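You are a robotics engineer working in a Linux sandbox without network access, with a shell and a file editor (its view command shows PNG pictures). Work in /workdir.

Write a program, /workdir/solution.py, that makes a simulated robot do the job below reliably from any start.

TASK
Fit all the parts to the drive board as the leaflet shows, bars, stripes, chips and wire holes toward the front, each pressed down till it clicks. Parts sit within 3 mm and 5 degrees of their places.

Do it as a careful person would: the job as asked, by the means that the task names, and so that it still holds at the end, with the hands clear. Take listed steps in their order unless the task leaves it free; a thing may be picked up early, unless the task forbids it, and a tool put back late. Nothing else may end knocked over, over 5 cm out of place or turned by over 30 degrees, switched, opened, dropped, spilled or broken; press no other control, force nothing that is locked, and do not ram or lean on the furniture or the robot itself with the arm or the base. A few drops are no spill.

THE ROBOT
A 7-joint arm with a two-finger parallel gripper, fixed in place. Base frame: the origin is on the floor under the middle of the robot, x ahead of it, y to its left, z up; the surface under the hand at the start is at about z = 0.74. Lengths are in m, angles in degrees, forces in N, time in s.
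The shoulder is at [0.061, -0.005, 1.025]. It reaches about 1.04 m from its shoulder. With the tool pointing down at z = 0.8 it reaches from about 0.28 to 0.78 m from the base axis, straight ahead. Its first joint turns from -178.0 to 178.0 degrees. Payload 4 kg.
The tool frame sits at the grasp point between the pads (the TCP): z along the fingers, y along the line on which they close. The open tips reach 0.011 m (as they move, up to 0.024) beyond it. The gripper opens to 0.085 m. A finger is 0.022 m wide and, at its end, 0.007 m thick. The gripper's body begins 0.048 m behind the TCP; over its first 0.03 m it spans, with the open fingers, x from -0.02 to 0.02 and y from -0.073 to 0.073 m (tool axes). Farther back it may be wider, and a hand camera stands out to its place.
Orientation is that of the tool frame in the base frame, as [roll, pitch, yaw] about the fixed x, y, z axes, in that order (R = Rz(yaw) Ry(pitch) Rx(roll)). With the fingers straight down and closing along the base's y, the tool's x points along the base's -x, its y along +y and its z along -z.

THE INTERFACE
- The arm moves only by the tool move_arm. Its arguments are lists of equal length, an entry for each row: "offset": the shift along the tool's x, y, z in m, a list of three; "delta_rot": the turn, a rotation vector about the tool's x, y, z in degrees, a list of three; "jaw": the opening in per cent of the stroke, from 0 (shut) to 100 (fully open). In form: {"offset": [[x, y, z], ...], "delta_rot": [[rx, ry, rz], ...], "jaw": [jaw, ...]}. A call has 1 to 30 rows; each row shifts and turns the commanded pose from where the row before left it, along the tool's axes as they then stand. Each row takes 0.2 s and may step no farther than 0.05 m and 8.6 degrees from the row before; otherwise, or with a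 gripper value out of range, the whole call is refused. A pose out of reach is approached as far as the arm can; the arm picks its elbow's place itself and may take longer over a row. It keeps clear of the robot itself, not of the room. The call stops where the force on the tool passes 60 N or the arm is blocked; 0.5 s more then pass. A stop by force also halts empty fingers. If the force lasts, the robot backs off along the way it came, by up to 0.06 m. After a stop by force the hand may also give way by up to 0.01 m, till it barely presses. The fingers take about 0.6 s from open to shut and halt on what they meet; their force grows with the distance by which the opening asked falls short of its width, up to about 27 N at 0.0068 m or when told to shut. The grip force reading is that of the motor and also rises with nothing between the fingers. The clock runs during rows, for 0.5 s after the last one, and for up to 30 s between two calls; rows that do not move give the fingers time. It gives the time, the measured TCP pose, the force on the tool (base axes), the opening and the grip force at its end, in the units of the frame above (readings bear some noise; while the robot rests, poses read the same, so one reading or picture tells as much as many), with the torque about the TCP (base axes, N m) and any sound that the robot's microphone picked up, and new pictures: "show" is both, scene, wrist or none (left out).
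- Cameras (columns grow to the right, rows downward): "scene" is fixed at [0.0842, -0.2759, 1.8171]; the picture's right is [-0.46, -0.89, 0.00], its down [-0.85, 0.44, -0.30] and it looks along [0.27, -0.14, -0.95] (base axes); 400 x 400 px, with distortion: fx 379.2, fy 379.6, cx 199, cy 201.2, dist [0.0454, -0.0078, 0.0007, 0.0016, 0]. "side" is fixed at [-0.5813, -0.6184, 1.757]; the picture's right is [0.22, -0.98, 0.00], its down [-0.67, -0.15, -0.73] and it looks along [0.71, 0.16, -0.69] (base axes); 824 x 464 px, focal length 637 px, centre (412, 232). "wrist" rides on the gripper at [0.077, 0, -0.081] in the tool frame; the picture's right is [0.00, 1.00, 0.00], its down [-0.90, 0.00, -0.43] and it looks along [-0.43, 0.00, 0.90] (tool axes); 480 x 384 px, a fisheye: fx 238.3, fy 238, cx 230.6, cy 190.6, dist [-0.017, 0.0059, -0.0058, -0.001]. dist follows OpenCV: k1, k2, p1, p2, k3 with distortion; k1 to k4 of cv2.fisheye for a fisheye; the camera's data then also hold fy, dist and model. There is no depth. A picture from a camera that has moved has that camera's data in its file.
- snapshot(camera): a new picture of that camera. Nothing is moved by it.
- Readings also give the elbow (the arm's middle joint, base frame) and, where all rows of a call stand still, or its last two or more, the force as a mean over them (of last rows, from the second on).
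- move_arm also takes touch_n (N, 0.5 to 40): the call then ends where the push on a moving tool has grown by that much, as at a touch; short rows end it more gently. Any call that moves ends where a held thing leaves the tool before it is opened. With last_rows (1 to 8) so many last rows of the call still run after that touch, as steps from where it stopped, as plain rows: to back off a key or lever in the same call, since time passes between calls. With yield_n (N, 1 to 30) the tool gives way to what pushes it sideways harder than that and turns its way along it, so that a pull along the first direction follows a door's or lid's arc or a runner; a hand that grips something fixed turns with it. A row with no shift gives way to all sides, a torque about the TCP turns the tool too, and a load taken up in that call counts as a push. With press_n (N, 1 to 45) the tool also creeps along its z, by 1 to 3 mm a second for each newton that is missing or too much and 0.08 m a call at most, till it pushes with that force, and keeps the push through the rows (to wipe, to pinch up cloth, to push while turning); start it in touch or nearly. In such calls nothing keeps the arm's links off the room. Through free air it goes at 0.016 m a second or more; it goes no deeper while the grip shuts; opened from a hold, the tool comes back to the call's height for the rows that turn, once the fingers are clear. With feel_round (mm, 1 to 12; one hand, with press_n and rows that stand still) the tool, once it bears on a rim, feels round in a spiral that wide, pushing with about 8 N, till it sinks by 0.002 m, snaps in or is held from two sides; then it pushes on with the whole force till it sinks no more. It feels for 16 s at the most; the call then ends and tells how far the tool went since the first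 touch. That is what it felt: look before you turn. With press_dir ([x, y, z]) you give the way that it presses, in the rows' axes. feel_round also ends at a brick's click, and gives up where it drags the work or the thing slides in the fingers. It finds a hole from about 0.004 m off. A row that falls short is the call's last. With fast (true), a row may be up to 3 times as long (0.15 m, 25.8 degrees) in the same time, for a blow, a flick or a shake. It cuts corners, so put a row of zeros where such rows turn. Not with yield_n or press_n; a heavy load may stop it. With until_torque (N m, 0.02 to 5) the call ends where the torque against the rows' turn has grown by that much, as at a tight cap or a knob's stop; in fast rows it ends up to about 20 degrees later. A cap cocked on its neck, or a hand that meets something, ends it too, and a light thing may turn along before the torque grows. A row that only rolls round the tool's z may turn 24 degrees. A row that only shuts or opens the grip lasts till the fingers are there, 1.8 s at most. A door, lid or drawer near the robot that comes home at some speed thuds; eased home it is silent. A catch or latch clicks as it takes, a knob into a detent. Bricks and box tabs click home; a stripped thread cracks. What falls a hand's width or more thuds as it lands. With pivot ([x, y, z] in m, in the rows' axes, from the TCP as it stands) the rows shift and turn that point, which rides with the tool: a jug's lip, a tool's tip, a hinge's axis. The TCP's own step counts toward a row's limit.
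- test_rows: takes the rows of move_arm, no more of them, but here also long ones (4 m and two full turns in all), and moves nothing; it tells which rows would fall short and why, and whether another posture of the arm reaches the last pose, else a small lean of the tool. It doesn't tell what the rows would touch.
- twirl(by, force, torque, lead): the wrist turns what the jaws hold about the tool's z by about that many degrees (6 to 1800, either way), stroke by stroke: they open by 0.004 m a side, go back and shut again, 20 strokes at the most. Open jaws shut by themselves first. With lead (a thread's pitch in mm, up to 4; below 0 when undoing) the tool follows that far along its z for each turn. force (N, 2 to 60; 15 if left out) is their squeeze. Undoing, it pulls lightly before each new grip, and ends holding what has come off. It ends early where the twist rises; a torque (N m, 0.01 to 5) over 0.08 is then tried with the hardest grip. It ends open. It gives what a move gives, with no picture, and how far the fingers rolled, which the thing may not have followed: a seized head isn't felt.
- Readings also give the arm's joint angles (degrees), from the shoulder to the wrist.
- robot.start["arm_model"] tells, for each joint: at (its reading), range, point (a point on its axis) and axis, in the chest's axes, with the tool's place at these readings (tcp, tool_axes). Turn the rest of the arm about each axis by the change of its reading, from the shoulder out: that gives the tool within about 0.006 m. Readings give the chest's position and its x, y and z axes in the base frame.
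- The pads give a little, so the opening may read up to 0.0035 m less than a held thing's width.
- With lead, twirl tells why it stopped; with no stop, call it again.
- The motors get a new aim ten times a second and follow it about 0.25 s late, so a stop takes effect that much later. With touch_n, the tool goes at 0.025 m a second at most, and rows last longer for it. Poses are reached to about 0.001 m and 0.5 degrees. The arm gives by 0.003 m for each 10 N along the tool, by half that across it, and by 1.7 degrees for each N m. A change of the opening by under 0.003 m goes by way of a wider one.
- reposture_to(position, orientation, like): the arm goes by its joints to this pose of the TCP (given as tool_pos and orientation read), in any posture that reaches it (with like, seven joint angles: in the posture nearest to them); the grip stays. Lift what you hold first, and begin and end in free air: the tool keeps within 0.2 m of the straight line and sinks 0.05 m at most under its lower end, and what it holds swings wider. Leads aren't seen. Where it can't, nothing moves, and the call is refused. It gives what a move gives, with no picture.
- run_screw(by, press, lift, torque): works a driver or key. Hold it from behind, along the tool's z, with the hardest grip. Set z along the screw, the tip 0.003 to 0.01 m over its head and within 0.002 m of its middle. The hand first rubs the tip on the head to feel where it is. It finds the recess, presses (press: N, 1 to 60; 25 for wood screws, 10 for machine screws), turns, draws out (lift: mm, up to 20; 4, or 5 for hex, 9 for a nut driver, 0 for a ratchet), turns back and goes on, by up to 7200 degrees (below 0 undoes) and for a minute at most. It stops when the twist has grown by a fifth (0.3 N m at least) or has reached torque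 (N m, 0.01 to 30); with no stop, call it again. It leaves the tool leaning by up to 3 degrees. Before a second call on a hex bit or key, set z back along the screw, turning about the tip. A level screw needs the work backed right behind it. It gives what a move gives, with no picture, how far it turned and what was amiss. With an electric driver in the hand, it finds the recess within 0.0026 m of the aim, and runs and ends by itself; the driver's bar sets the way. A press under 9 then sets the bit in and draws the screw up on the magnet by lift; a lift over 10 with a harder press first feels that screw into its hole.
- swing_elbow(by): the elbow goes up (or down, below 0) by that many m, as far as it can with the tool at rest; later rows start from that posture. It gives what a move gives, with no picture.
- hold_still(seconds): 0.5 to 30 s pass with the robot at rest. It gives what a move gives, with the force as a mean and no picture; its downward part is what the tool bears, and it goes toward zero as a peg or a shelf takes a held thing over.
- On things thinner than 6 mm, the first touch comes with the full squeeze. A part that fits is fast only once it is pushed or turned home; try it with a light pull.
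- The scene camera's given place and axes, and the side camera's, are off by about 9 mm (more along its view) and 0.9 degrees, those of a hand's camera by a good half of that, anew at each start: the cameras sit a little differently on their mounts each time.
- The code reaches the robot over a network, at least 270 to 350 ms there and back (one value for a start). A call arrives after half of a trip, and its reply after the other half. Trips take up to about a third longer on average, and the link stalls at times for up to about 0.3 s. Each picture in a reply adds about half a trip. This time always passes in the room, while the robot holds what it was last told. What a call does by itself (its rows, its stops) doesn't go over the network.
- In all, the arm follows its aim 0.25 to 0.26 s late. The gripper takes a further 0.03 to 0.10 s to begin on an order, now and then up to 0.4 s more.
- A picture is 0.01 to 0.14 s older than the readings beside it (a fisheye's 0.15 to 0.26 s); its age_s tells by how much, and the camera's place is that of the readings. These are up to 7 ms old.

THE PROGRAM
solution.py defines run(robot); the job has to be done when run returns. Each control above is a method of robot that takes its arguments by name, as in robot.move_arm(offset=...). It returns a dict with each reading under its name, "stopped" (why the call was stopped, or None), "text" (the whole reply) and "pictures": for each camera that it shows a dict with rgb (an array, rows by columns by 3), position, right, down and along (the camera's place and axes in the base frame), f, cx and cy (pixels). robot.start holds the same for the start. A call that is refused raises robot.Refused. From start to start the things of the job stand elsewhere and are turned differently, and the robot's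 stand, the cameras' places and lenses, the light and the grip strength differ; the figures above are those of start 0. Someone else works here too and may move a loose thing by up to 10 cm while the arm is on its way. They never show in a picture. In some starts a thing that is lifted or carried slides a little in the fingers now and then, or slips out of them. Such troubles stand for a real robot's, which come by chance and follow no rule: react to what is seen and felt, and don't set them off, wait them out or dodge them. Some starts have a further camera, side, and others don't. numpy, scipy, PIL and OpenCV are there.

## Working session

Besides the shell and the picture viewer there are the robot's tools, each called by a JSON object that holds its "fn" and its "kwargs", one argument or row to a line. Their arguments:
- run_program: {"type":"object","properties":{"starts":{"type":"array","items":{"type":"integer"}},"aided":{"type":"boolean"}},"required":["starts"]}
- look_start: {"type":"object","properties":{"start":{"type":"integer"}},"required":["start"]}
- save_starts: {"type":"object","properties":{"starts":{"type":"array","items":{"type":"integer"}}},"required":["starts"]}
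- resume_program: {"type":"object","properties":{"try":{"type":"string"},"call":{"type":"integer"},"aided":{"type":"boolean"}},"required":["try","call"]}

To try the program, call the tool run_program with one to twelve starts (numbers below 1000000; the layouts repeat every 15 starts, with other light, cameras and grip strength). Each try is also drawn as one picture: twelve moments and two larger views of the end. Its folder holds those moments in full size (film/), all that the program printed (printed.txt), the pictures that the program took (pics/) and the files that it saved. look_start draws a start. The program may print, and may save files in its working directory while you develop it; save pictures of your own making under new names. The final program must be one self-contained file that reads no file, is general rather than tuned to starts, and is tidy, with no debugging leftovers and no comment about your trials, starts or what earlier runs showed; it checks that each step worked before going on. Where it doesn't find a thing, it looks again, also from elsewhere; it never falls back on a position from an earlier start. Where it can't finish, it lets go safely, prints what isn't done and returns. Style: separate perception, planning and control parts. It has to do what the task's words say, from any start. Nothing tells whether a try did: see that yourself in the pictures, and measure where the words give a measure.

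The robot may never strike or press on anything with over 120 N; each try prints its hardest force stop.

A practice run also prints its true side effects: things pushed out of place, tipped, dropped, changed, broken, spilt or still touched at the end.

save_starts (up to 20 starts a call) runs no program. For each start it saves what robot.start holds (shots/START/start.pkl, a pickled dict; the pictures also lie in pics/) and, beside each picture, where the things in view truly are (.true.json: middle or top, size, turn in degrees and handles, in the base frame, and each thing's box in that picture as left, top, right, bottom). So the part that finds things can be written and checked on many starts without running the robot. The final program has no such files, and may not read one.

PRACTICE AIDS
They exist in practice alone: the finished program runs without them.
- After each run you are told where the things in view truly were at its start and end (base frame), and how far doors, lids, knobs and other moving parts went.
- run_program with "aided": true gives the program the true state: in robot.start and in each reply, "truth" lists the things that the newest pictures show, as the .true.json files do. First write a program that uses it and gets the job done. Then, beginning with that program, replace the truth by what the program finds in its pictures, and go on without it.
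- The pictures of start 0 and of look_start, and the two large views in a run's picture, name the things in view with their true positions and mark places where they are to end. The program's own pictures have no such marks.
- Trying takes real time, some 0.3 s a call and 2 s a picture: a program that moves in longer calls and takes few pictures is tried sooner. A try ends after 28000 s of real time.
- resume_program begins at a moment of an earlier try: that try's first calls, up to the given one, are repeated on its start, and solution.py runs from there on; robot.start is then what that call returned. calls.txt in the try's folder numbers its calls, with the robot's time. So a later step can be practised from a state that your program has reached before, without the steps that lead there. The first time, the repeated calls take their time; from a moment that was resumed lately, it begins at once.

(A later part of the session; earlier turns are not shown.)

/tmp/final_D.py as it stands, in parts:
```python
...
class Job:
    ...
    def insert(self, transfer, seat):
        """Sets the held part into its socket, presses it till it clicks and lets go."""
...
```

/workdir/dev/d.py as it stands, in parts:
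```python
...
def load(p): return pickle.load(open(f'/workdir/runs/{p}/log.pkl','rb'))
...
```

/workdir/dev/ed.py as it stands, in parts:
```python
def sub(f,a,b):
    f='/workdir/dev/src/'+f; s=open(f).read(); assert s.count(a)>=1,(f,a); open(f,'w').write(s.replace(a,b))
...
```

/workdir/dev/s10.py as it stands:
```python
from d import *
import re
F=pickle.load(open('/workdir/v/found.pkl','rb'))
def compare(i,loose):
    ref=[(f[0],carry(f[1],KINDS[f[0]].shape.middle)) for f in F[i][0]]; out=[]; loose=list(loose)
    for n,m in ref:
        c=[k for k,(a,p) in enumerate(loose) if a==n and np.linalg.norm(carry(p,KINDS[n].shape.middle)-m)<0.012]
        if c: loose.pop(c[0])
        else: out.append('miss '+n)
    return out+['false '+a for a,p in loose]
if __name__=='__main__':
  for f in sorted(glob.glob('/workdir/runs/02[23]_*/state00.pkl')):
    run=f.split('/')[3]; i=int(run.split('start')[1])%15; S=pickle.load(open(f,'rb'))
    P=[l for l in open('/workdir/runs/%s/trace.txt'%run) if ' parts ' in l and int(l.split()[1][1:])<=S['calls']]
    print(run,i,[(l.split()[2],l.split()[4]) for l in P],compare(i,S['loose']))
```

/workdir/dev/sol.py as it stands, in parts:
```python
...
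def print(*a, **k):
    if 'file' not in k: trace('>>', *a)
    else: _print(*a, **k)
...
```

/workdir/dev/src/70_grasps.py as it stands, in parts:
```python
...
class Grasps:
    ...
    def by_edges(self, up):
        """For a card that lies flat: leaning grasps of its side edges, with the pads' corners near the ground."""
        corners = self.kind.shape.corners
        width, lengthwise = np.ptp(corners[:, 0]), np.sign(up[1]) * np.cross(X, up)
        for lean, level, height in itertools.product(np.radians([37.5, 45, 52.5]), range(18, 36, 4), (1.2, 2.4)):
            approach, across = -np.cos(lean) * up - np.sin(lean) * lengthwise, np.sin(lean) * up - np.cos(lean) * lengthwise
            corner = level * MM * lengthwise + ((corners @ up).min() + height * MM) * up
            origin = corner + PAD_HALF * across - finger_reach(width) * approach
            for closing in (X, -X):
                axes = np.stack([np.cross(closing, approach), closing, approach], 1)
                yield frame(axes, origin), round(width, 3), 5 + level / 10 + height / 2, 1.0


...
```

```bash
cd /workdir; grep " slot " runs/030_start1008/trace.txt | cut -c1-90; grep -n "^\(2[4-9]\|3[0-3]\) " runs/030_start1008/replies.txt | cut -c1-420
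```

```text
 419.9 c4 v0 slot 0 0 [ 1.  -0.1  1. ] [ 0.7 -1.  -0.3]
 427.9 c9 v1 slot 0 0 [-1.  -0.6  7.7] [ 0.9  0.2 -0.1]
 432.2 c12 v1 slot 0 1 [0.5 0.8 7.6] [0.2 1.  0.7]
 436.2 c15 v1 slot 0 -1 [-0.2 -1.9  7.6] [ 0.5 -0.6  1.3]
 440.2 c18 v1 slot 0 0.5 [-0.2  1.3  7.7] [-0.9 -0.7  0.1]
 444.5 c21 v1 slot 0 -0.5 [ 0.1 -0.4  7.7] [0.4 1.2 0.4]
 448.8 c24 v1 slot 0 1.7 [0.4 2.  7.5] [0.1 1.  0.7]
 452.8 c27 v1 slot 0 -1.7 [ 0.2 -1.4  7.7] [0.7 0.1 0.6]
 457.0 c30 v1 slot 1.5 0 [-0.3  0.2  7.5] [ 0.9 -0.4  1.3]
 460.9 c33 v1 slot 1.5 1 [-0.7  1.1  7.6] [ 0.6 -1.   0.6]
 464.9 c36 v1 slot 1.5 -1 [-0.3 -0.7  7.5] [ 0.1  0.1 -0.1]
 468.7 c39 v1 slot 1.5 0.5 [-0.4  0.2 10.1] [0.9 1.5 0.9]
 472.6 c42 v1 slot 1.5 -0.5 [-0.7 -0.6 10.2] [ 0.8 -0.5  1. ]
 476.8 c45 v1 slot 1.5 1.7 [ 0.3  1.8 10.3] [-0.3 -0.5  1.2]
 480.7 c48 v1 slot 1.5 -1.7 [-1.2 -2.5 10.1] [0.7 0.1 1.7]
 485.0 c51 v1 slot -1.5 0 [ 0.3  0.1 10.3] [-0.7 -0.4  0.7]
 489.1 c54 v1 slot -1.5 1 [0.8 1.4 9.9] [-0.6 -1.1  0.4]
 493.2 c57 v1 slot -1.5 -1 [ 0.2 -1.6 10.2] [0.3 0.1 0.1]
 497.4 c60 v1 slot -1.5 0.5 [ 0.3  0.8 10.1] [-0.8  0.9  0.7]
 501.4 c63 v1 slot -1.5 -0.5 [ 0.2 -0.4 10. ] [-0.3  0.5  0.7]
 505.8 c66 v1 slot -1.5 1.7 [ 0.8  2.1 10.3] [-0.3  0.4  0.2]
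 509.8 c69 v1 slot -1.5 -1.7 [ 0.  -1.9 10.1] [-0.3  1.   0.7]
 623.9 c130 v10 slot 0 0 [0.3 0.5 0.8] [ 0.5 -0.3  0.6]
24:24 move_arm {'offset': 12, 'delta_rot': 12, 'jaw': 12, 'touch_n': 2} t: 448.8 | tool_pos: [0.7303, -0.1253, 0.7925] | orientation: [-179.0, 42.3, 135.4] | force: [0.1, 1.0, 0.7] | wrist_torque: [0.0, -0.03, 0.01] | grip_width: 0.0401 | gripper_force: 25.2 | joint angles: [23.2, 58.2, 35.6, 90.6, 22.3, 11.1, 104.4] | stopped in row 6: the force on the tool changed by as much as was asked; the commanded pose now lie
25:25 move_arm {'offset': 1, 'delta_rot': 1, 'jaw': 1} t: 449.8 | tool_pos: [0.7301, -0.1255, 0.7957] | orientation: [-179.0, 42.3, 135.4] | force: [0.5, -0.7, 0.8] | wrist_torque: [0.03, -0.01, 0.0] | grip_width: 0.0401 | gripper_force: 25.1 | joint angles: [23.1, 57.7, 35.5, 90.6, 22.4, 11.4, 104.6]
26:26 move_arm {'offset': 1, 'delta_rot': 1, 'jaw': 1, 'touch_n': 2} t: 450.9 | tool_pos: [0.7327, -0.1281, 0.7966] | orientation: [-179.0, 41.8, 135.8] | force: [0.1, 0.1, -0.8] | wrist_torque: [-0.01, -0.02, 0.01] | grip_width: 0.0401 | gripper_force: 24.6 | joint angles: [21.7, 57.3, 34.2, 90.1, 22.8, 11.6, 105.6]
27:27 move_arm {'offset': 12, 'delta_rot': 12, 'jaw': 12, 'touch_n': 2} t: 452.8 | tool_pos: [0.7324, -0.1279, 0.7927] | orientation: [-179.0, 41.8, 135.9] | force: [0.7, 0.1, 0.6] | wrist_torque: [-0.02, 0.0, 0.0] | grip_width: 0.0401 | gripper_force: 24.7 | joint angles: [21.9, 57.8, 34.4, 90.1, 22.8, 11.3, 105.3] | stopped in row 5: the force on the tool changed by as much as was asked; the commanded pose now lies
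28:28 move_arm {'offset': 1, 'delta_rot': 1, 'jaw': 1} t: 453.9 | tool_pos: [0.7329, -0.1288, 0.7948] | orientation: [-179.0, 41.8, 135.8] | force: [0.7, 1.4, 0.1] | wrist_torque: [0.02, -0.03, 0.01] | grip_width: 0.0401 | gripper_force: 24.8 | joint angles: [21.6, 57.5, 34.1, 90.0, 22.9, 11.5, 105.5]
29:29 move_arm {'offset': 1, 'delta_rot': 1, 'jaw': 1, 'touch_n': 2} t: 455.0 | tool_pos: [0.7314, -0.1279, 0.7959] | orientation: [-178.9, 41.8, 137.3] | force: [-0.2, 1.0, -0.5] | wrist_torque: [0.03, -0.03, -0.04] | grip_width: 0.0401 | gripper_force: 24.6 | joint angles: [21.5, 57.0, 34.1, 91.0, 23.6, 10.1, 106.1]
30:30 move_arm {'offset': 12, 'delta_rot': 12, 'jaw': 12, 'touch_n': 2} t: 457.0 | tool_pos: [0.731, -0.1271, 0.7925] | orientation: [-178.9, 41.8, 137.2] | force: [0.9, -0.4, 1.3] | wrist_torque: [-0.06, 0.01, 0.0] | grip_width: 0.0401 | gripper_force: 24.8 | joint angles: [21.8, 57.4, 34.3, 91.2, 23.6, 9.7, 105.8] | stopped in row 6: the force on the tool changed by as much as was asked; the commanded pose now lies
31:31 move_arm {'offset': 1, 'delta_rot': 1, 'jaw': 1} t: 458.0 | tool_pos: [0.7317, -0.1281, 0.7958] | orientation: [-179.0, 41.8, 137.2] | force: [-0.2, -0.1, -0.6] | wrist_torque: [-0.03, -0.02, -0.02] | grip_width: 0.0401 | gripper_force: 24.8 | joint angles: [21.5, 56.9, 34.0, 91.1, 23.8, 10.1, 106.0]
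32:32 move_arm {'offset': 1, 'delta_rot': 1, 'jaw': 1, 'touch_n': 2} t: 459.1 | tool_pos: [0.7293, -0.1258, 0.7953] | orientation: [-178.9, 41.7, 137.2] | force: [0.7, 1.1, -0.3] | wrist_torque: [-0.02, -0.04, 0.03] | grip_width: 0.0401 | gripper_force: 24.8 | joint angles: [21.9, 56.9, 34.3, 91.5, 23.7, 9.9, 105.8]
33:33 move_arm {'offset': 12, 'delta_rot': 12, 'jaw': 12, 'touch_n': 2} t: 460.9 | tool_pos: [0.7301, -0.1267, 0.7926] | orientation: [-178.9, 41.8, 137.2] | force: [0.6, -1.0, 0.6] | wrist_torque: [0.0, -0.02, 0.01] | grip_width: 0.0401 | gripper_force: 24.5 | joint angles: [21.9, 57.3, 34.4, 91.4, 23.7, 9.6, 105.5] | stopped in row 4: the force on the tool changed by as much as was asked; the commanded pose now lie
```

```bash
cd /workdir; python3 - <<'EOF'
import sys; sys.path.insert(0,'dev')
from ed import sub
sub('70_grasps.py','''            approach, across = -np.cos(lean) * up - np.sin(lean) * lengthwise, np.sin(lean) * up - np.cos(lean) * lengthwise
''','''            approach = -np.cos(lean) * up - np.sin(lean) * lengthwise
            across = np.sin(lean) * up - np.cos(lean) * lengthwise
''')
EOF
cat dev/final.py; python3 dev/final.py; diff /tmp/final_D.py solution.py
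```

```text
"build the final solution.py (or another path) and lint it"
import sys, glob, ast, re, collections
out = sys.argv[1] if len(sys.argv) > 1 else '/workdir/solution.py'
text = ''.join(open(f).read() for f in sorted(glob.glob('/workdir/dev/src/*.py')))
text = ''.join(l for l in text.splitlines(True) if not l.rstrip().endswith('# DEV'))
text = re.sub(r'\n{4,}', '\n\n\n', text)
open(out, 'w').write(text)
tree = ast.parse(text)
loads = collections.Counter(n.id for n in ast.walk(tree) if isinstance(n, ast.Name) and isinstance(n.ctx, ast.Load))
attrs = collections.Counter(n.attr for n in ast.walk(tree) if isinstance(n, ast.Attribute) and isinstance(n.ctx, ast.Load))
import builtins
top = set()
for n in tree.body:
    if isinstance(n, (ast.FunctionDef, ast.ClassDef)): top.add(n.name)
    elif isinstance(n, (ast.Import, ast.ImportFrom)): top |= {(a.asname or a.name) for a in n.names}
    elif isinstance(n, ast.Assign): top |= {m.id for t in n.targets for m in ast.walk(t) if isinstance(m, ast.Name)}
print('unused top', [t for t in top if not loads[t] and t != 'run'])
for c in [n for n in tree.body if isinstance(n, ast.ClassDef)]:
    names = [m.name for m in c.body if isinstance(m, ast.FunctionDef)] + [m.target.id for m in c.body if isinstance(m, ast.AnnAssign)]
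    names += [m.attr for m in ast.walk(c) if isinstance(m, ast.Attribute) and isinstance(m.ctx, ast.Store)]
    bad = {m for m in names if not attrs[m] and not m.startswith('__')}
    if bad: print('unused in', c.name, bad)
funcs = [n for n in tree.body if isinstance(n, ast.FunctionDef)] + [m for c in tree.body if isinstance(c, ast.ClassDef) for m in c.body if isinstance(m, ast.FunctionDef)]
for f in funcs:
    st = {n.id for n in ast.walk(f) if isinstance(n, ast.Name) and isinstance(n.ctx, ast.Store)} | {a.arg for a in ast.walk(f) if isinstance(a, ast.arg)} | {n.name for n in ast.walk(f) if isinstance(n, (ast.FunctionDef, ast.ExceptHandler)) and n is not f}
    ld = {n.id for n in ast.walk(f) if isinstance(n, ast.Name) and isinstance(n.ctx, ast.Load)} | {n.target.id for n in ast.walk(f) if isinstance(n, ast.AugAssign) and isinstance(n.target, ast.Name)}
    if st - ld - {'_', 'self', None}: print('unused local', f.name, st - ld - {'_', 'self', None})
    und = ld - st - top - set(dir(builtins))
    if und: print('UNDEFINED', f.name, und)
    if (st & top): print('shadows', f.name, st & top)
lines = text.splitlines()
print(len(lines), 'lines;', 'long:', [(i + 1, len(l)) for i, l in enumerate(lines) if len(l) > 120])
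print([l for l in lines if re.search(r'trace|DEV|keep\(|open\(|pickle|TODO', l)])
unused top []
2766 lines; long: []
['    error = min((inverse(goal) @ pose for goal in seat_poses(scene, seat)), key=lambda each: -np.trace(each))']
307c307
<         self.ribbed = self.material == "ribs"
---
>         self.ribbed, self.thin = self.material == "ribs", np.ptp(self.solids[0].corners[:, 1]) < 2 * MM
309a310,313
>     def lies_flat(self, up):
>         """Whether it is a thin card that, with this direction up, is on its face or its back."""
>         return self.thin and abs(up[1]) > 0.97
> 
358,359c362,363
<     solids = [box(40, 1.6, (3.5, 40), material), box(40, 7, (0, 3.5), "black"), box(36, 1.6, (-7, 0), "metal"),
<               box((-14, 2), (-2.6, -0.8), (8.7, 24.5), "black"), box((5.6, 16.4), (-3.6, -0.8), (11.5, 16.5), "mirror")]
---
>     solids = [box(40, 1.6, (3.5, 40), material), box(40, 7, (0, 3.5), "black"), box(30, 1.6, (-7, 0), "gold"),
>               box((-14, 2), (-3, -0.8), (8.7, 24.5), "black"), box((6, 16), (-3, -0.8), (11.5, 19.5), "mirror")]
443c447
<     "right": [(50.2, 58.5, 33.4, 27.4), (-60, 18.3, 39, 3.4), (0, 18.3, 15.6, 5.4), (-60, -27.8, 25.6, 3.2),
---
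>     "right": [(50.2, 58.5, 33.4, 27.4), (-60.5, 18, 39, 3.4), (0, 18.3, 15.6, 5.4), (-60, -27.8, 25.6, 3.2),
813c817
<     "maroon": ((98, 39, 32), 0.25, 0.5, 0.08, 0.04),
---
>     "maroon": ((123, 42, 33), 0.33, 0.68, 0.02, 0.038),
818c822
<           "label": {"white": 0.8, "print": 0.2}, "anything": {}, "clutter": {},
---
>           "label": {"white": 0.8, "print": 0.2}, "gold": {"yellow": 0.7, "metal": 0.3}, "anything": {}, "clutter": {},
1375c1379
< def locate_held(view, kind, expected, things):
---
> def locate_held(view, part, expected, things):
1378a1383
>     The fingers square neither a round part nor a card that they have taken off the ground.
1380c1385
<     shape, closing = kind.shape, view.tool[:3, 1]
---
>     kind, shape, closing = part.kind, part.kind.shape, view.tool[:3, 1]
1397,1398c1402,1404
<     if kind is CAN:
<         pose = fit_edges([view], shape, pose, (1e-4,) * 3 + (1e-4, 1e-4, 0.05), (3, 2, 1.5), things, pose[:3, :3])[0]
---
>     if kind is CAN or kind.lies_flat(part.pose[2, :3]):
>         play = (1e-4,) * 5 + (0.05,) if kind is CAN else (0.5 * MM,) * 3 + (0.03, 0.003, 0.03)
>         pose = fit_edges([view], shape, pose, play, (3, 2, 1.5), things, pose[:3, :3])[0]
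1677a1684
>         rows += [row for up, _ in kind.rests if kind.lies_flat(up) and not rough for row in self.by_edges(up)]
1709a1717,1729
>     def by_edges(self, up):
>         """For a card that lies flat: leaning grasps of its side edges, with the pads' corners near the ground."""
>         corners = self.kind.shape.corners
>         width, lengthwise = np.ptp(corners[:, 0]), np.sign(up[1]) * np.cross(X, up)
>         for lean, level, height in itertools.product(np.radians([37.5, 45, 52.5]), range(18, 36, 4), (1.2, 2.4)):
>             approach = -np.cos(lean) * up - np.sin(lean) * lengthwise
>             across = np.sin(lean) * up - np.cos(lean) * lengthwise
>             corner = level * MM * lengthwise + ((corners @ up).min() + height * MM) * up
>             origin = corner + PAD_HALF * across - finger_reach(width) * approach
>             for closing in (X, -X):
>                 axes = np.stack([np.cross(closing, approach), closing, approach], 1)
>                 yield frame(axes, origin), round(width, 3), 5 + level / 10 + height / 2, 1.0
> 
1778a1799,1803
>     @property
>     def slotted(self):
>         """Whether it stands a card up in a tray."""
>         return self.part.kind.thin and self.goal[2, 2] > 0.99 and self.goal[2, 3] > BENCH + (TRAY_TOP - 2) * MM
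> 
1870a1896,1904
> def tray_slots(kind, scene, terrain):
>     """The poses in which a card can stand in the empty slots of the trays."""
>     slots = [scene.trays[side] @ frame(None, np.array([x, y, TRAY_TOP]) * MM) for side in scene.trays
>              for x, y, length, _ in TRAY_POCKETS[side] if kind.thin and length > 36]
>     footprint = plane_grid(0.022, 0.006, 2 * MM)
>     return [pose for slot in slots if terrain.clearance(carry(slot, footprint), 3).min() > -MM
>             for pose in (slot, slot @ HALF_TURN)]
> 
> 
1902a1937
>         goals += tray_slots(self.part.kind, self.scene, self.terrain)
1946,1947c1981,1982
< def way_down(scene, kinematics, part, grip, width):
<     """The transfer that puts a held part on the free spot with the least trouble."""
---
> def way_down(scene, kinematics, part, grip, width, use_slots):
>     """The transfer that puts a held part down with the least trouble; a card is best kept in a slot."""
1949c1984,1985
<     goals = np.array(perches(part, scene, terrain, kinematics, turned_over=True))
---
>     slots = tray_slots(part.kind, scene, terrain) if use_slots else []
>     goals = np.array(slots + perches(part, scene, terrain, kinematics, turned_over=True))
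1952a1989
>     costs[len(slots):] += 3
2173c2210
< THINNEST, WIDTH_TOLERANCE = 0.8 * MM, 3.6 * MM
---
> THINNEST, WIDTH_TOLERANCE, FARTHEST_SLIDE = 0.8 * MM, 3.6 * MM, 13 * MM
2392c2429,2432
<         """Brings the open fingers round the part, after a last look from just above it."""
---
>         """Brings the open fingers round the part, after a last look from just above it.
> 
>         Beside a card that lies flat they feel for the ground.
>         """
2411a2452,2453
>         if part.kind.lies_flat(part.pose[2, :3]) and not arm.stopped:
>             arm.shift(-0.004 * Z, 0.001, touch_n=2)
2472c2514
<         pose, share = locate_held(view, load.part.kind, view.tool @ load.grip, self.scene.things())
---
>         pose, share = locate_held(view, load.part, view.tool @ load.grip, self.scene.things())
2490a2533,2551
>     def feel_for_slot(self, slot):
>         """Lowers the held card, each time a little shifted or turned, till its tongue sinks in."""
>         arm, load = self.arm, self.load
>         tool = slot @ inverse(load.grip)
>         rim = tool[2, 3] + load.part.kind.pin_length
>         arm.steer(shifted(tool, 0.016 * Z), 0.005, touch_n=2)
>         for twist, aside in itertools.product((0, 1.5, -1.5), (0, 1, -1, 0.5, -0.5, 1.7, -1.7)):
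>             over = slot @ frame(turn(Z, twist), aside * MM * Y) @ inverse(load.grip)
>             arm.steer(shifted(over, (rim + 0.003 - tool[2, 3]) * Z), 0.004, touch_n=2)
>             arm.steer(shifted(over, -0.003 * Z), 0.0012, touch_n=2)
>             self.check_load()
>             if arm.pose[2, 3] < rim - 0.004:
>                 return
>             rim = max(rim, arm.pose[2, 3])
>             arm.shift((rim + 0.003 - arm.pose[2, 3]) * Z, 0.004)
>         arm.shift(0.015 * Z, 0.006)
>         self.put_aside(use_slots=False)
>         raise Setback(f"the {load.part.kind.name} does not go into the tray's slot")
> 
2498,2500c2559,2564
<         for height, step in ((0.016, 0.005), (0.004, 0.004), (-0.008, 0.0012)):
<             if not arm.steer(shifted(tool, height * Z), step, touch_n=2):
<                 break
---
>         if transfer.slotted:
>             self.feel_for_slot(transfer.goal)
>         else:
>             for height, step in ((0.016, 0.005), (0.004, 0.004), (-0.008, 0.0012)):
>                 if not arm.steer(shifted(tool, height * Z), step, touch_n=2):
>                     break
2509c2573
<     def put_aside(self):
---
>     def put_aside(self, use_slots=True):
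2514c2578
<             self.put_down(way_down(self.scene, self.kinematics, load.part, load.grip, load.width))
---
>             self.put_down(way_down(self.scene, self.kinematics, load.part, load.grip, load.width, use_slots))
2519c2583,2586
<         """Brings the pins just over their holes; returns the tool's pose at the seat, and the gap to open by."""
---
>         """Brings the pins just over their holes; returns the tool's pose at the seat, and the gap to open by.
> 
>         A touch that comes a little early means that the part hangs lower in the fingers than it seems.
>         """
2538,2542c2605,2610
<         if arm.pose[2, 3] > tool[2, 3] + kind.pin_length + 0.006:
<             arm.shift(0.015 * Z, 0.006)
<             self.put_aside()
<             self.look_round(tool[:3, 3])
<             raise Setback(f"something is in the way of the {kind.name}")
---
>         early = arm.pose[2, 3] - tool[2, 3] - kind.pin_length
>         if early > FARTHEST_SLIDE:
>             self.turn_back(seat)
>         if arm.stopped and early > 0:
>             tool = shifted(tool, early * Z)
>             arm.steer(shifted(tool, (kind.pin_length + 0.003) * Z), 0.004)
2544a2613,2619
>     def turn_back(self, seat):
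>         """Gives up on setting the held part into its socket, and looks for what may be in its way."""
>         self.arm.shift(0.015 * Z, 0.006)
>         self.put_aside()
>         self.look_round(carry(self.scene.board, seat.pose[:3, 3]))
>         raise Setback(f"the {seat.kind.name} does not go into its socket")
> 
2569c2644
<         raise Setback(f"the {kind.name} does not go into its socket")
---
>         self.turn_back(seat)
```

```bash
cd /workdir; cp solution.py /tmp/final_E.py; rm -rf /tmp/src_roundE; cp -r dev/src /tmp/src_roundE; for i in $(seq 56); do pgrep -f s11.py >/dev/null || break; sleep 10; done; cat /tmp/s11_card.out | cut -c1-500
```

```text
(no output)
```

```bash
cd /workdir; for i in $(seq 56); do pgrep -f "python3 s11" >/dev/null || break; sleep 10; done; cat /tmp/s11_card.out | cut -c1-500; ps aux | grep s11 | head -5 | cut -c1-150
```

```text
agent    14223  0.0  0.0   4320  2620 ?        S    08:19   0:00 grep s11
```

```bash
cd /workdir; for i in $(seq 56); do kill -0 14024 2>/dev/null || break; sleep 10; done; cat /tmp/s11_card.out | cut -c1-500; python3 - <<'EOF'
import pickle, numpy as np
for f in ('s11b','s11_card'):
    R=pickle.load(open('/workdir/v/%s.pkl'%f,'rb')); print(f,[r[:2] for r in R if r[1]])
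    for name in ('red card','red fuse'):
        for true in (True,False):
            A=np.array([(l[3],l[4],l[5]*l[4]*l[6]) for r in R for l in r[2] if l[1]==name and l[2]==true])
            if len(A): print(' ',name,true,len(A),'min',A.min(0).round(2),'med',np.median(A,0).round(2),'max',A.max(0).round(2))
EOF
```

```text
20 [('022_start102', ['miss relay'])]
s11b [('022_start102', ['miss relay'])]
  red card True 20 min [ 0.35  0.61 33.07] med [ 0.45  0.7  42.03] max [ 0.58  0.84 63.31]
  red card False 30 min [ -0.29   0.   -10.09] med [-0.1   0.25 -3.27] max [0.33 0.39 0.49]
  red fuse True 20 min [ 0.65  0.67 58.76] med [ 0.73  0.79 79.51] max [ 0.83  0.87 90.77]
  red fuse False 1 min [-0.4   0.43 -6.93] med [-0.4   0.43 -6.93] max [-0.4   0.43 -6.93]
s11_card [('022_start102', ['miss relay'])]
  red card True 23 min [ 0.36  0.6  27.81] med [ 0.45  0.7  44.  ] max [ 0.58  0.84 68.21]
  red card False 24 min [-0.8   0.16 -5.67] med [ 0.37  0.27 -0.87] max [ 0.55  0.53 10.37]
  red fuse True 20 min [ 0.64  0.67 57.32] med [ 0.71  0.79 77.6 ] max [ 0.81  0.86 90.07]
  red fuse False 1 min [-0.32  0.32 -4.31] med [-0.32  0.32 -4.31] max [-0.32  0.32 -4.31]
```

```bash
cd /workdir; cmp solution.py /tmp/final_E.py && echo same
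```

```text
same
```

{"fn": "run_program", "kwargs": {
  "starts": [1010,1011,1012,1013,1014,1015,1016,1017,1018,1019]
}}

```text
start 1010: the program ran to its end; ended at 1834 s after 998 calls; force stops 0; side effects: none; picture: runs/031_start1010/film.png
truly, at the start (base frame, m): film capacitor middle [0.336, -0.533, 0.751], turned 88.0 degrees; film capacitor middle [0.5, -0.199, 0.755], turned 31.0 degrees; red fuse middle [0.427, -0.578, 0.747], turned 51.0 degrees; blue fuse middle [0.409, -0.249, 0.744], turned 170.0 degrees; orange fuse middle [0.376, -0.774, 0.744], turned 36.0 degrees; three-way connector middle [0.135, -0.502, 0.752], turned -119.0 degrees; two-way connector middle [0.26, -0.403, 0.752], turned -146.0 degrees; four-way connector middle [0.366, -0.285, 0.752], turned -156.0 degrees; cube relay middle [0.502, -0.153, 0.756], turned -119.0 degrees; cube relay middle [0.504, -0.542, 0.751], turned -152.0 degrees; cube relay middle [0.588, -0.282, 0.751], turned -31.0 degrees; red card middle [0.319, -0.588, 0.774], turned -135.0 degrees; purple card middle [0.674, -0.207, 0.774], turned -135.0 degrees; ring inductor middle [0.462, -0.189, 0.759], turned -150.0 degrees; power module middle [0.576, -0.091, 0.753], turned -151.0 degrees; round capacitor middle [0.71, -0.081, 0.764], turned 137.0 degrees
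truly, at the end (base frame, m): film capacitor middle [0.414, -0.446, 0.783], turned 45.0 degrees; film capacitor middle [0.445, -0.415, 0.783], turned -135.0 degrees; red fuse middle [0.407, -0.376, 0.784], turned -135.0 degrees; blue fuse middle [0.378, -0.406, 0.784], turned 45.0 degrees; orange fuse middle [0.348, -0.435, 0.784], turned 45.0 degrees; three-way connector middle [0.498, -0.286, 0.78], turned -135.0 degrees; two-way connector middle [0.471, -0.313, 0.78], turned -135.0 degrees; four-way connector middle [0.441, -0.342, 0.78], turned -135.0 degrees; cube relay middle [0.532, -0.322, 0.783], turned -135.0 degrees; cube relay middle [0.475, -0.379, 0.783], turned -135.0 degrees; cube relay middle [0.504, -0.35, 0.783], turned -135.0 degrees; red card middle [0.39, -0.487, 0.791], turned -135.0 degrees; purple card middle [0.369, -0.465, 0.791], turned -135.0 degrees; ring inductor middle [0.526, -0.407, 0.786], turned 45.0 degrees; power module middle [0.425, -0.513, 0.78], turned -135.0 degrees; round capacitor middle [0.491, -0.442, 0.791], turned -135.0 degrees
Setback: the relay has not clicked.
All parts are fitted.

start 1011: the program ran to its end; ended at 1807 s after 987 calls; force stops 0; side effects: none; picture: runs/031_start1011/film.png
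truly, at the start (base frame, m): film capacitor middle [0.42, -0.495, 0.756], turned 107.0 degrees; film capacitor middle [0.683, 0.006, 0.747], turned 99.0 degrees; red fuse middle [0.435, -0.75, 0.744], turned -171.0 degrees; blue fuse middle [0.926, -0.264, 0.744], turned 121.0 degrees; orange fuse middle [0.466, -0.253, 0.751], turned 146.0 degrees; three-way connector middle [0.229, -0.385, 0.752], turned 1.0 degrees; two-way connector middle [0.394, -0.45, 0.752], turned 45.0 degrees; four-way connector middle [0.42, -0.237, 0.752], turned -163.0 degrees; cube relay middle [0.545, -0.11, 0.756], turned -44.0 degrees; cube relay middle [0.399, -0.69, 0.756], turned -145.0 degrees; cube relay middle [0.643, -0.036, 0.756], turned 158.0 degrees; red card middle [0.379, -0.526, 0.774], turned -135.0 degrees; purple card middle [0.739, -0.128, 0.774], turned -135.0 degrees; ring inductor middle [0.624, -0.444, 0.749], turned -88.0 degrees; power module middle [0.844, -0.051, 0.753], turned -4.0 degrees; round capacitor middle [0.723, -0.284, 0.764], turned -60.0 degrees
truly, at the end (base frame, m): film capacitor middle [0.516, -0.343, 0.783], turned 45.0 degrees; film capacitor middle [0.485, -0.375, 0.783], turned 45.0 degrees; red fuse middle [0.478, -0.305, 0.784], turned -135.0 degrees; blue fuse middle [0.448, -0.335, 0.784], turned -135.0 degrees; orange fuse middle [0.419, -0.365, 0.784], turned -135.0 degrees; three-way connector middle [0.568, -0.215, 0.78], turned -135.0 degrees; two-way connector middle [0.542, -0.242, 0.78], turned -136.0 degrees; four-way connector middle [0.512, -0.272, 0.78], turned -135.0 degrees; cube relay middle [0.574, -0.28, 0.783], turned -135.0 degrees; cube relay middle [0.546, -0.308, 0.783], turned -135.0 degrees; cube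 relay middle [0.602, -0.252, 0.783], turned -135.0 degrees; red card middle [0.461, -0.416, 0.791], turned -135.0 degrees; purple card middle [0.439, -0.394, 0.791], turned -135.0 degrees; ring inductor middle [0.597, -0.337, 0.786], turned -135.0 degrees; power module middle [0.496, -0.442, 0.78], turned -135.0 degrees; round capacitor middle [0.531, -0.402, 0.791], turned -134.0 degrees
Setback: the transformer has not clicked.
All parts are fitted.

start 1012: the program ran to its end; ended at 1844 s after 994 calls; force stops 0; side effects: none; picture: runs/031_start1012/film.png
truly, at the start (base frame, m): film capacitor middle [0.556, -0.28, 0.747], turned 75.0 degrees; film capacitor middle [0.692, 0.269, 0.747], turned -110.0 degrees; red fuse middle [0.659, 0.027, 0.747], turned 90.0 degrees; blue fuse middle [0.361, 0.53, 0.744], turned 139.0 degrees; orange fuse middle [0.325, -0.141, 0.744], turned -133.0 degrees; three-way connector middle [0.395, 0.071, 0.752], turned -40.0 degrees; two-way connector middle [0.44, 0.181, 0.752], turned 89.0 degrees; four-way connector middle [0.592, 0.587, 0.752], turned 62.0 degrees; cube relay middle [0.444, 0.325, 0.751], turned 138.0 degrees; cube relay middle [0.443, -0.123, 0.756], turned -134.0 degrees; cube relay middle [0.735, 0.389, 0.756], turned 85.0 degrees; red card middle [0.599, -0.084, 0.774], turned -88.0 degrees; purple card middle [0.573, 0.43, 0.774], turned -90.0 degrees; ring inductor middle [0.523, 0.58, 0.759], turned -58.0 degrees; power module middle [0.444, 0.39, 0.753], turned -12.0 degrees; round capacitor middle [0.652, 0.551, 0.764], turned 51.0 degrees
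truly, at the end (base frame, m): film capacitor middle [0.558, 0.122, 0.783], turned -90.0 degrees; film capacitor middle [0.558, 0.078, 0.783], turned 90.0 degrees; red fuse middle [0.504, 0.122, 0.784], turned -90.0 degrees; blue fuse middle [0.504, 0.08, 0.784], turned -90.0 degrees; orange fuse middle [0.504, 0.038, 0.784], turned -90.0 degrees; three-way connector middle [0.504, 0.25, 0.78], turned -90.0 degrees; two-way connector middle [0.504, 0.212, 0.78], turned -90.0 degrees; four-way connector middle [0.504, 0.17, 0.78], turned -90.0 degrees; cube relay middle [0.554, 0.168, 0.783], turned -90.0 degrees; cube relay middle [0.554, 0.248, 0.783], turned -90.0 degrees; cube relay middle [0.554, 0.208, 0.783], turned -90.0 degrees; red card middle [0.57, 0.032, 0.791], turned -90.0 degrees; purple card middle [0.539, 0.032, 0.791], turned -90.0 degrees; ring inductor middle [0.61, 0.184, 0.787], turned 90.0 degrees; power module middle [0.613, 0.038, 0.78], turned -90.0 degrees; round capacitor middle [0.61, 0.092, 0.791], turned -90.0 degrees
All parts are fitted.

start 1013: the program ran to its end; ended at 1754 s after 931 calls; force stops 0; side effects: none; picture: runs/031_start1013/film.png
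truly, at the start (base frame, m): film capacitor middle [0.107, -0.659, 0.747], turned -70.0 degrees; film capacitor middle [0.75, -0.296, 0.747], turned -134.0 degrees; red fuse middle [0.266, -0.349, 0.744], turned -40.0 degrees; blue fuse middle [0.915, -0.245, 0.744], turned 170.0 degrees; orange fuse middle [0.419, -0.637, 0.744], turned -19.0 degrees; three-way connector middle [0.102, -0.431, 0.752], turned 97.0 degrees; two-way connector middle [0.55, -0.518, 0.752], turned -145.0 degrees; four-way connector middle [0.609, -0.458, 0.752], turned 114.0 degrees; cube relay middle [0.568, -0.132, 0.756], turned -116.0 degrees; cube relay middle [0.09, -0.607, 0.756], turned -17.0 degrees; cube relay middle [0.394, -0.268, 0.756], turned 93.0 degrees; red card middle [0.313, -0.555, 0.774], turned -134.0 degrees; purple card middle [0.674, -0.207, 0.774], turned -135.0 degrees; ring inductor middle [0.622, -0.036, 0.759], turned -133.0 degrees; power module middle [0.687, -0.064, 0.753], turned 29.0 degrees; round capacitor middle [0.496, -0.17, 0.764], turned 108.0 degrees
truly, at the end (base frame, m): film capacitor middle [0.446, -0.414, 0.783], turned 45.0 degrees; film capacitor middle [0.414, -0.445, 0.783], turned 45.0 degrees; red fuse middle [0.407, -0.376, 0.784], turned -135.0 degrees; blue fuse middle [0.378, -0.406, 0.784], turned -135.0 degrees; orange fuse middle [0.348, -0.435, 0.784], turned 45.0 degrees; three-way connector middle [0.498, -0.286, 0.78], turned -135.0 degrees; two-way connector middle [0.471, -0.312, 0.78], turned -134.0 degrees; four-way connector middle [0.441, -0.342, 0.78], turned -135.0 degrees; cube relay middle [0.475, -0.379, 0.783], turned -135.0 degrees; cube relay middle [0.532, -0.323, 0.783], turned -135.0 degrees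; cube relay middle [0.503, -0.35, 0.783], turned -135.0 degrees; red card middle [0.39, -0.486, 0.791], turned -135.0 degrees; purple card middle [0.368, -0.465, 0.791], turned -135.0 degrees; ring inductor middle [0.526, -0.407, 0.786], turned -135.0 degrees; power module middle [0.425, -0.513, 0.78], turned -135.0 degrees; round capacitor middle [0.491, -0.442, 0.791], turned -134.0 degrees
All parts are fitted.

start 1014: the program ran to its end; ended at 2331 s after 1183 calls; force stops 0; side effects: none; picture: runs/031_start1014/film.png
truly, at the start (base frame, m): film capacitor middle [0.466, -0.089, 0.747], turned 37.0 degrees; film capacitor middle [0.475, 0.386, 0.747], turned 10.0 degrees; red fuse middle [0.436, -0.327, 0.744], turned 108.0 degrees; blue fuse middle [0.751, 0.329, 0.744], turned 145.0 degrees; orange fuse middle [0.605, -0.396, 0.744], turned 64.0 degrees; three-way connector middle [0.514, -0.014, 0.76], turned -4.0 degrees; two-way connector middle [0.497, -0.097, 0.749], turned 16.0 degrees; four-way connector middle [0.476, 0.305, 0.752], turned -78.0 degrees; cube relay middle [0.698, 0.477, 0.756], turned 83.0 degrees; cube relay middle [0.614, -0.145, 0.751], turned -173.0 degrees; cube relay middle [0.47, 0.184, 0.756], turned 169.0 degrees; red card middle [0.648, -0.19, 0.774], turned -89.0 degrees; purple card middle [0.623, 0.33, 0.774], turned -90.0 degrees; ring inductor middle [0.53, 0.226, 0.759], turned -25.0 degrees; power module middle [0.771, 0.392, 0.753], turned 63.0 degrees; round capacitor middle [0.59, 0.215, 0.758], turned -28.0 degrees
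truly, at the end (base frame, m): film capacitor middle [0.608, 0.022, 0.784], turned -90.0 degrees; film capacitor middle [0.608, -0.022, 0.783], turned 90.0 degrees; red fuse middle [0.554, 0.022, 0.784], turned -90.0 degrees; blue fuse middle [0.554, -0.02, 0.784], turned -90.0 degrees; orange fuse middle [0.554, -0.062, 0.784], turned -90.0 degrees; three-way connector middle [0.554, 0.15, 0.78], turned -90.0 degrees; two-way connector middle [0.554, 0.112, 0.78], turned -90.0 degrees; four-way connector middle [0.554, 0.07, 0.78], turned -90.0 degrees; cube relay middle [0.604, 0.108, 0.783], turned -90.0 degrees; cube relay middle [0.603, 0.068, 0.783], turned -90.0 degrees; cube relay middle [0.604, 0.148, 0.783], turned -90.0 degrees; red card middle [0.62, -0.068, 0.791], turned -90.0 degrees; purple card middle [0.589, -0.068, 0.791], turned -90.0 degrees; ring inductor middle [0.66, 0.084, 0.786], turned -90.0 degrees; power module middle [0.663, -0.062, 0.78], turned -90.0 degrees; round capacitor middle [0.66, -0.008, 0.791], turned -91.0 degrees
Setback: the film capacitor is not where it was.
Setback: the power module slipped out of the fingers.
Setback: the round capacitor slipped out of the fingers.
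Setback: the round capacitor slipped out of the fingers.
All parts are fitted.

start 1015: the program ran to its end; ended at 1741 s after 922 calls; force stops 0; side effects: none; picture: runs/031_start1015/film.png
truly, at the start (base frame, m): film capacitor middle [0.284, -0.423, 0.75], turned 45.0 degrees; film capacitor middle [0.652, -0.047, 0.747], turned 142.0 degrees; red fuse middle [0.371, -0.569, 0.744], turned 154.0 degrees; blue fuse middle [0.681, 0.025, 0.744], turned -35.0 degrees; orange fuse middle [0.26, -0.319, 0.744], turned 99.0 degrees; three-way connector middle [0.436, -0.61, 0.752], turned -106.0 degrees; two-way connector middle [0.205, -0.472, 0.752], turned 51.0 degrees; four-way connector middle [0.575, -0.099, 0.752], turned -99.0 degrees; cube relay middle [0.58, -0.439, 0.756], turned -157.0 degrees; cube relay middle [0.18, -0.691, 0.756], turned 120.0 degrees; cube relay middle [0.48, -0.158, 0.756], turned -32.0 degrees; red card middle [0.319, -0.588, 0.774], turned -135.0 degrees; purple card middle [0.653, -0.216, 0.774], turned -138.0 degrees; ring inductor middle [0.527, -0.236, 0.768], turned -129.0 degrees; power module middle [0.422, -0.251, 0.753], turned 45.0 degrees; round capacitor middle [0.809, -0.18, 0.764], turned -34.0 degrees
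truly, at the end (base frame, m): film capacitor middle [0.446, -0.414, 0.784], turned 45.0 degrees; film capacitor middle [0.414, -0.445, 0.783], turned 45.0 degrees; red fuse middle [0.408, -0.376, 0.784], turned -135.0 degrees; blue fuse middle [0.378, -0.406, 0.784], turned -135.0 degrees; orange fuse middle [0.348, -0.435, 0.784], turned 45.0 degrees; three-way connector middle [0.498, -0.286, 0.78], turned -135.0 degrees; two-way connector middle [0.471, -0.312, 0.78], turned -135.0 degrees; four-way connector middle [0.441, -0.342, 0.78], turned -135.0 degrees; cube relay middle [0.503, -0.351, 0.783], turned -135.0 degrees; cube relay middle [0.475, -0.379, 0.783], turned -135.0 degrees; cube relay middle [0.532, -0.323, 0.783], turned -135.0 degrees; red card middle [0.39, -0.487, 0.791], turned -135.0 degrees; purple card middle [0.368, -0.465, 0.791], turned -135.0 degrees; ring inductor middle [0.526, -0.407, 0.786], turned 45.0 degrees; power module middle [0.425, -0.513, 0.78], turned -135.0 degrees; round capacitor middle [0.491, -0.442, 0.791], turned -136.0 degrees
Setback: the arm finds no way to its goal.
Setback: the arm finds no way to its goal.
Setback: the heat sink is not where it was.
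All parts are fitted.

start 1016: the program ran to its end; ended at 2016 s after 1029 calls; force stops 0; side effects: none; picture: runs/031_start1016/film.png
truly, at the start (base frame, m): film capacitor middle [0.143, -0.722, 0.747], turned -142.0 degrees; film capacitor middle [0.808, -0.277, 0.747], turned 94.0 degrees; red fuse middle [0.284, -0.534, 0.749], turned 48.0 degrees; blue fuse middle [0.753, -0.195, 0.744], turned 148.0 degrees; orange fuse middle [0.379, -0.616, 0.752], turned -155.0 degrees; three-way connector middle [0.423, -0.79, 0.752], turned 25.0 degrees; two-way connector middle [0.042, -0.58, 0.752], turned 54.0 degrees; four-way connector middle [0.378, -0.319, 0.752], turned -129.0 degrees; cube relay middle [0.709, -0.121, 0.756], turned -27.0 degrees; cube relay middle [0.342, -0.727, 0.756], turned -23.0 degrees; cube relay middle [0.311, -0.328, 0.756], turned -49.0 degrees; red card middle [0.283, -0.623, 0.774], turned -135.0 degrees; purple card middle [0.653, -0.251, 0.774], turned -133.0 degrees; ring inductor middle [0.527, -0.507, 0.759], turned 132.0 degrees; power module middle [0.609, -0.091, 0.753], turned -128.0 degrees; round capacitor middle [0.466, -0.214, 0.764], turned 152.0 degrees
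truly, at the end (base frame, m): film capacitor middle [0.379, -0.481, 0.783], turned 45.0 degrees; film capacitor middle [0.411, -0.449, 0.783], turned 45.0 degrees; red fuse middle [0.372, -0.411, 0.784], turned -135.0 degrees; blue fuse middle [0.342, -0.441, 0.784], turned 45.0 degrees; orange fuse middle [0.313, -0.471, 0.784], turned 45.0 degrees; three-way connector middle [0.462, -0.321, 0.78], turned -135.0 degrees; two-way connector middle [0.435, -0.348, 0.78], turned -135.0 degrees; four-way connector middle [0.406, -0.378, 0.78], turned -135.0 degrees; cube relay middle [0.496, -0.358, 0.783], turned -135.0 degrees; cube relay middle [0.44, -0.414, 0.783], turned -135.0 degrees; cube relay middle [0.468, -0.386, 0.783], turned -135.0 degrees; red card middle [0.355, -0.522, 0.791], turned -135.0 degrees; purple card middle [0.333, -0.5, 0.791], turned -135.0 degrees; ring inductor middle [0.491, -0.443, 0.786], turned 45.0 degrees; power module middle [0.39, -0.548, 0.78], turned -135.0 degrees; round capacitor middle [0.425, -0.508, 0.791], turned -136.0 degrees
All parts are fitted.

start 1017: the program ran to its end; ended at 2317 s after 1250 calls; force stops 0; side effects: none; picture: runs/031_start1017/film.png
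truly, at the start (base frame, m): film capacitor middle [0.54, -0.359, 0.747], turned -3.0 degrees; film capacitor middle [0.454, 0.498, 0.747], turned 72.0 degrees; red fuse middle [0.443, -0.051, 0.744], turned 90.0 degrees; blue fuse middle [0.379, 0.376, 0.744], turned 82.0 degrees; orange fuse middle [0.397, 0.055, 0.744], turned -63.0 degrees; three-way connector middle [0.683, -0.005, 0.747], turned -82.0 degrees; two-way connector middle [0.689, 0.054, 0.752], turned -131.0 degrees; four-way connector middle [0.385, 0.289, 0.752], turned 143.0 degrees; cube relay middle [0.505, 0.499, 0.756], turned 95.0 degrees; cube relay middle [0.657, -0.348, 0.751], turned 125.0 degrees; cube relay middle [0.582, 0.512, 0.756], turned -116.0 degrees; red card middle [0.605, -0.144, 0.774], turned -90.0 degrees; purple card middle [0.573, 0.38, 0.774], turned -90.0 degrees; ring inductor middle [0.406, 0.121, 0.759], turned 125.0 degrees; power module middle [0.558, 0.273, 0.753], turned 180.0 degrees; round capacitor middle [0.694, 0.516, 0.764], turned -22.0 degrees
truly, at the end (base frame, m): film capacitor middle [0.558, 0.073, 0.783], turned -90.0 degrees; film capacitor middle [0.558, 0.028, 0.783], turned -90.0 degrees; red fuse middle [0.504, 0.072, 0.784], turned -90.0 degrees; blue fuse middle [0.504, 0.03, 0.784], turned -90.0 degrees; orange fuse middle [0.504, -0.012, 0.784], turned -90.0 degrees; three-way connector middle [0.504, 0.2, 0.78], turned -91.0 degrees; two-way connector middle [0.504, 0.162, 0.78], turned -90.0 degrees; four-way connector middle [0.504, 0.12, 0.78], turned -90.0 degrees; cube relay middle [0.554, 0.198, 0.783], turned -90.0 degrees; cube relay middle [0.554, 0.118, 0.783], turned -90.0 degrees; cube relay middle [0.554, 0.158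, 0.783], turned -90.0 degrees; red card middle [0.57, -0.018, 0.791], turned -90.0 degrees; purple card middle [0.539, -0.018, 0.791], turned -90.0 degrees; ring inductor middle [0.61, 0.134, 0.786], turned 90.0 degrees; power module middle [0.613, -0.012, 0.78], turned -90.0 degrees; round capacitor middle [0.61, 0.085, 0.791], turned -90.0 degrees
Setback: the film capacitor is not where it was.
Setback: the round capacitor slipped out of the fingers.
Setback: a finger touched something on the way to the round capacitor.
Setback: the round capacitor lies otherwise than it seemed.
All parts are fitted.

start 1018: the program ran to its end; ended at 1864 s after 1010 calls; force stops 0; side effects: none; picture: runs/031_start1018/film.png
truly, at the start (base frame, m): film capacitor middle [0.448, -0.275, 0.747], turned 24.0 degrees; film capacitor middle [0.441, 0.29, 0.747], turned -12.0 degrees; red fuse middle [0.396, -0.079, 0.744], turned -108.0 degrees; blue fuse middle [0.379, 0.135, 0.744], turned 60.0 degrees; orange fuse middle [0.379, -0.134, 0.744], turned 176.0 degrees; three-way connector middle [0.71, -0.276, 0.752], turned 90.0 degrees; two-way connector middle [0.339, -0.252, 0.752], turned 114.0 degrees; four-way connector middle [0.667, 0.045, 0.756], turned -4.0 degrees; cube relay middle [0.673, 0.342, 0.756], turned 51.0 degrees; cube relay middle [0.56, -0.24, 0.756], turned 146.0 degrees; cube relay middle [0.409, -0.021, 0.756], turned 28.0 degrees; red card middle [0.591, -0.29, 0.774], turned -90.0 degrees; purple card middle [0.573, 0.23, 0.774], turned -90.0 degrees; ring inductor middle [0.559, 0.121, 0.755], turned 37.0 degrees; power module middle [0.525, 0.341, 0.753], turned -42.0 degrees; round capacitor middle [0.726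, 0.252, 0.752], turned 86.0 degrees
truly, at the end (base frame, m): film capacitor middle [0.558, -0.122, 0.783], turned 90.0 degrees; film capacitor middle [0.558, -0.077, 0.783], turned 90.0 degrees; red fuse middle [0.504, -0.078, 0.784], turned -90.0 degrees; blue fuse middle [0.504, -0.12, 0.784], turned -90.0 degrees; orange fuse middle [0.504, -0.162, 0.784], turned -90.0 degrees; three-way connector middle [0.505, 0.05, 0.78], turned -90.0 degrees; two-way connector middle [0.504, 0.012, 0.78], turned -90.0 degrees; four-way connector middle [0.504, -0.03, 0.78], turned -90.0 degrees; cube relay middle [0.554, 0.048, 0.783], turned -90.0 degrees; cube relay middle [0.554, -0.032, 0.783], turned -90.0 degrees; cube relay middle [0.554, 0.008, 0.783], turned -90.0 degrees; red card middle [0.57, -0.168, 0.791], turned -90.0 degrees; purple card middle [0.539, -0.168, 0.791], turned -90.0 degrees; ring inductor middle [0.61, -0.016, 0.786], turned -90.0 degrees; power module middle [0.613, -0.162, 0.78], turned -90.0 degrees; round capacitor middle [0.61, -0.108, 0.791], turned -90.0 degrees
Setback: the film capacitor slipped out of the fingers.
Setback: the 3-way connector slipped out of the fingers.
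All parts are fitted.

start 1019: the program ran to its end; ended at 2010 s after 1121 calls; force stops 0; side effects: none; picture: runs/031_start1019/film.png
truly, at the start (base frame, m): film capacitor middle [0.725, 0.037, 0.747], turned 88.0 degrees; film capacitor middle [0.762, 0.383, 0.747], turned 80.0 degrees; red fuse middle [0.373, -0.059, 0.744], turned -49.0 degrees; blue fuse middle [0.706, 0.29, 0.751], turned 51.0 degrees; orange fuse middle [0.507, 0.024, 0.747], turned -90.0 degrees; three-way connector middle [0.46, 0.063, 0.752], turned 24.0 degrees; two-way connector middle [0.75, -0.01, 0.752], turned 157.0 degrees; four-way connector middle [0.488, 0.232, 0.747], turned 69.0 degrees; cube relay middle [0.482, 0.155, 0.756], turned 53.0 degrees; cube relay middle [0.489, -0.053, 0.751], turned 61.0 degrees; cube relay middle [0.64, 0.54, 0.756], turned 83.0 degrees; red card middle [0.646, -0.067, 0.774], turned -89.0 degrees; purple card middle [0.623, 0.43, 0.774], turned -90.0 degrees; ring inductor middle [0.668, 0.318, 0.755], turned 71.0 degrees; power module middle [0.469, 0.491, 0.753], turned -50.0 degrees; round capacitor middle [0.588, 0.313, 0.764], turned -101.0 degrees
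truly, at the end (base frame, m): film capacitor middle [0.608, 0.123, 0.783], turned -90.0 degrees; film capacitor middle [0.608, 0.078, 0.783], turned 90.0 degrees; red fuse middle [0.554, 0.123, 0.784], turned -90.0 degrees; blue fuse middle [0.554, 0.08, 0.784], turned -90.0 degrees; orange fuse middle [0.554, 0.038, 0.784], turned -90.0 degrees; three-way connector middle [0.554, 0.25, 0.78], turned -90.0 degrees; two-way connector middle [0.554, 0.213, 0.78], turned -90.0 degrees; four-way connector middle [0.553, 0.17, 0.78], turned -90.0 degrees; cube relay middle [0.604, 0.248, 0.783], turned -90.0 degrees; cube relay middle [0.604, 0.168, 0.783], turned -90.0 degrees; cube relay middle [0.604, 0.208, 0.783], turned -90.0 degrees; red card middle [0.62, 0.032, 0.791], turned -90.0 degrees; purple card middle [0.589, 0.032, 0.791], turned -90.0 degrees; ring inductor middle [0.66, 0.184, 0.786], turned 90.0 degrees; power module middle [0.663, 0.038, 0.78], turned -90.0 degrees; round capacitor middle [0.66, 0.092, 0.791], turned -90.0 degrees
Setback: the relay slipped out of the fingers.
All parts are fitted.
```

```bash
cd /workdir; ls runs/031_start1010; ls runs/031_start1010/film | tr '\n' ' '; ls runs/031_start1010/pics | tail -6; cat runs/031_start1010/pics/$(ls runs/031_start1010/pics | grep json | tail -1) | cut -c1-700; for s in $(seq 1010 1019); do echo $s $(cat runs/031_start$s/printed.txt | tr '\n' '|' | cut -c1-300); done
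```

```text
calls.txt
film
film.png
pics
printed.txt
solution.py
00_0s.png 01_54s.png 02_87s.png 03_175s.png 04_284s.png 05_447s.png 06_611s.png 07_842s.png 08_1043s.png 09_1284s.png 10_1499s.png 11_1834s.png 990_wrist.json
990_wrist.png
995_wrist.json
995_wrist.png
999_wrist.json
999_wrist.png
{"position": [0.1862, -0.5797, 0.8611], "right": [0.9238, -0.3828, -0.0029], "down": [-0.2655, -0.6461, 0.7157], "along": [-0.2758, -0.6604, -0.6984], "f": 238.3, "cx": 230.6, "cy": 190.6, "fy": 238.0, "dist": [-0.017, 0.0059, -0.0058, -0.001], "model": "fisheye", "age_s": 0.259}
1010 Setback: the relay has not clicked.|All parts are fitted.|
1011 Setback: the transformer has not clicked.|All parts are fitted.|
1012 All parts are fitted.|
1013 All parts are fitted.|
1014 Setback: the film capacitor is not where it was.|Setback: the power module slipped out of the fingers.|Setback: the round capacitor slipped out of the fingers.|Setback: the round capacitor slipped out of the fingers.|All parts are fitted.|
1015 Setback: the arm finds no way to its goal.|Setback: the arm finds no way to its goal.|Setback: the heat sink is not where it was.|All parts are fitted.|
1016 All parts are fitted.|
1017 Setback: the film capacitor is not where it was.|Setback: the round capacitor slipped out of the fingers.|Setback: a finger touched something on the way to the round capacitor.|Setback: the round capacitor lies otherwise than it seemed.|All parts are fitted.|
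1018 Setback: the film capacitor slipped out of the fingers.|Setback: the 3-way connector slipped out of the fingers.|All parts are fitted.|
1019 Setback: the relay slipped out of the fingers.|All parts are fitted.|
```

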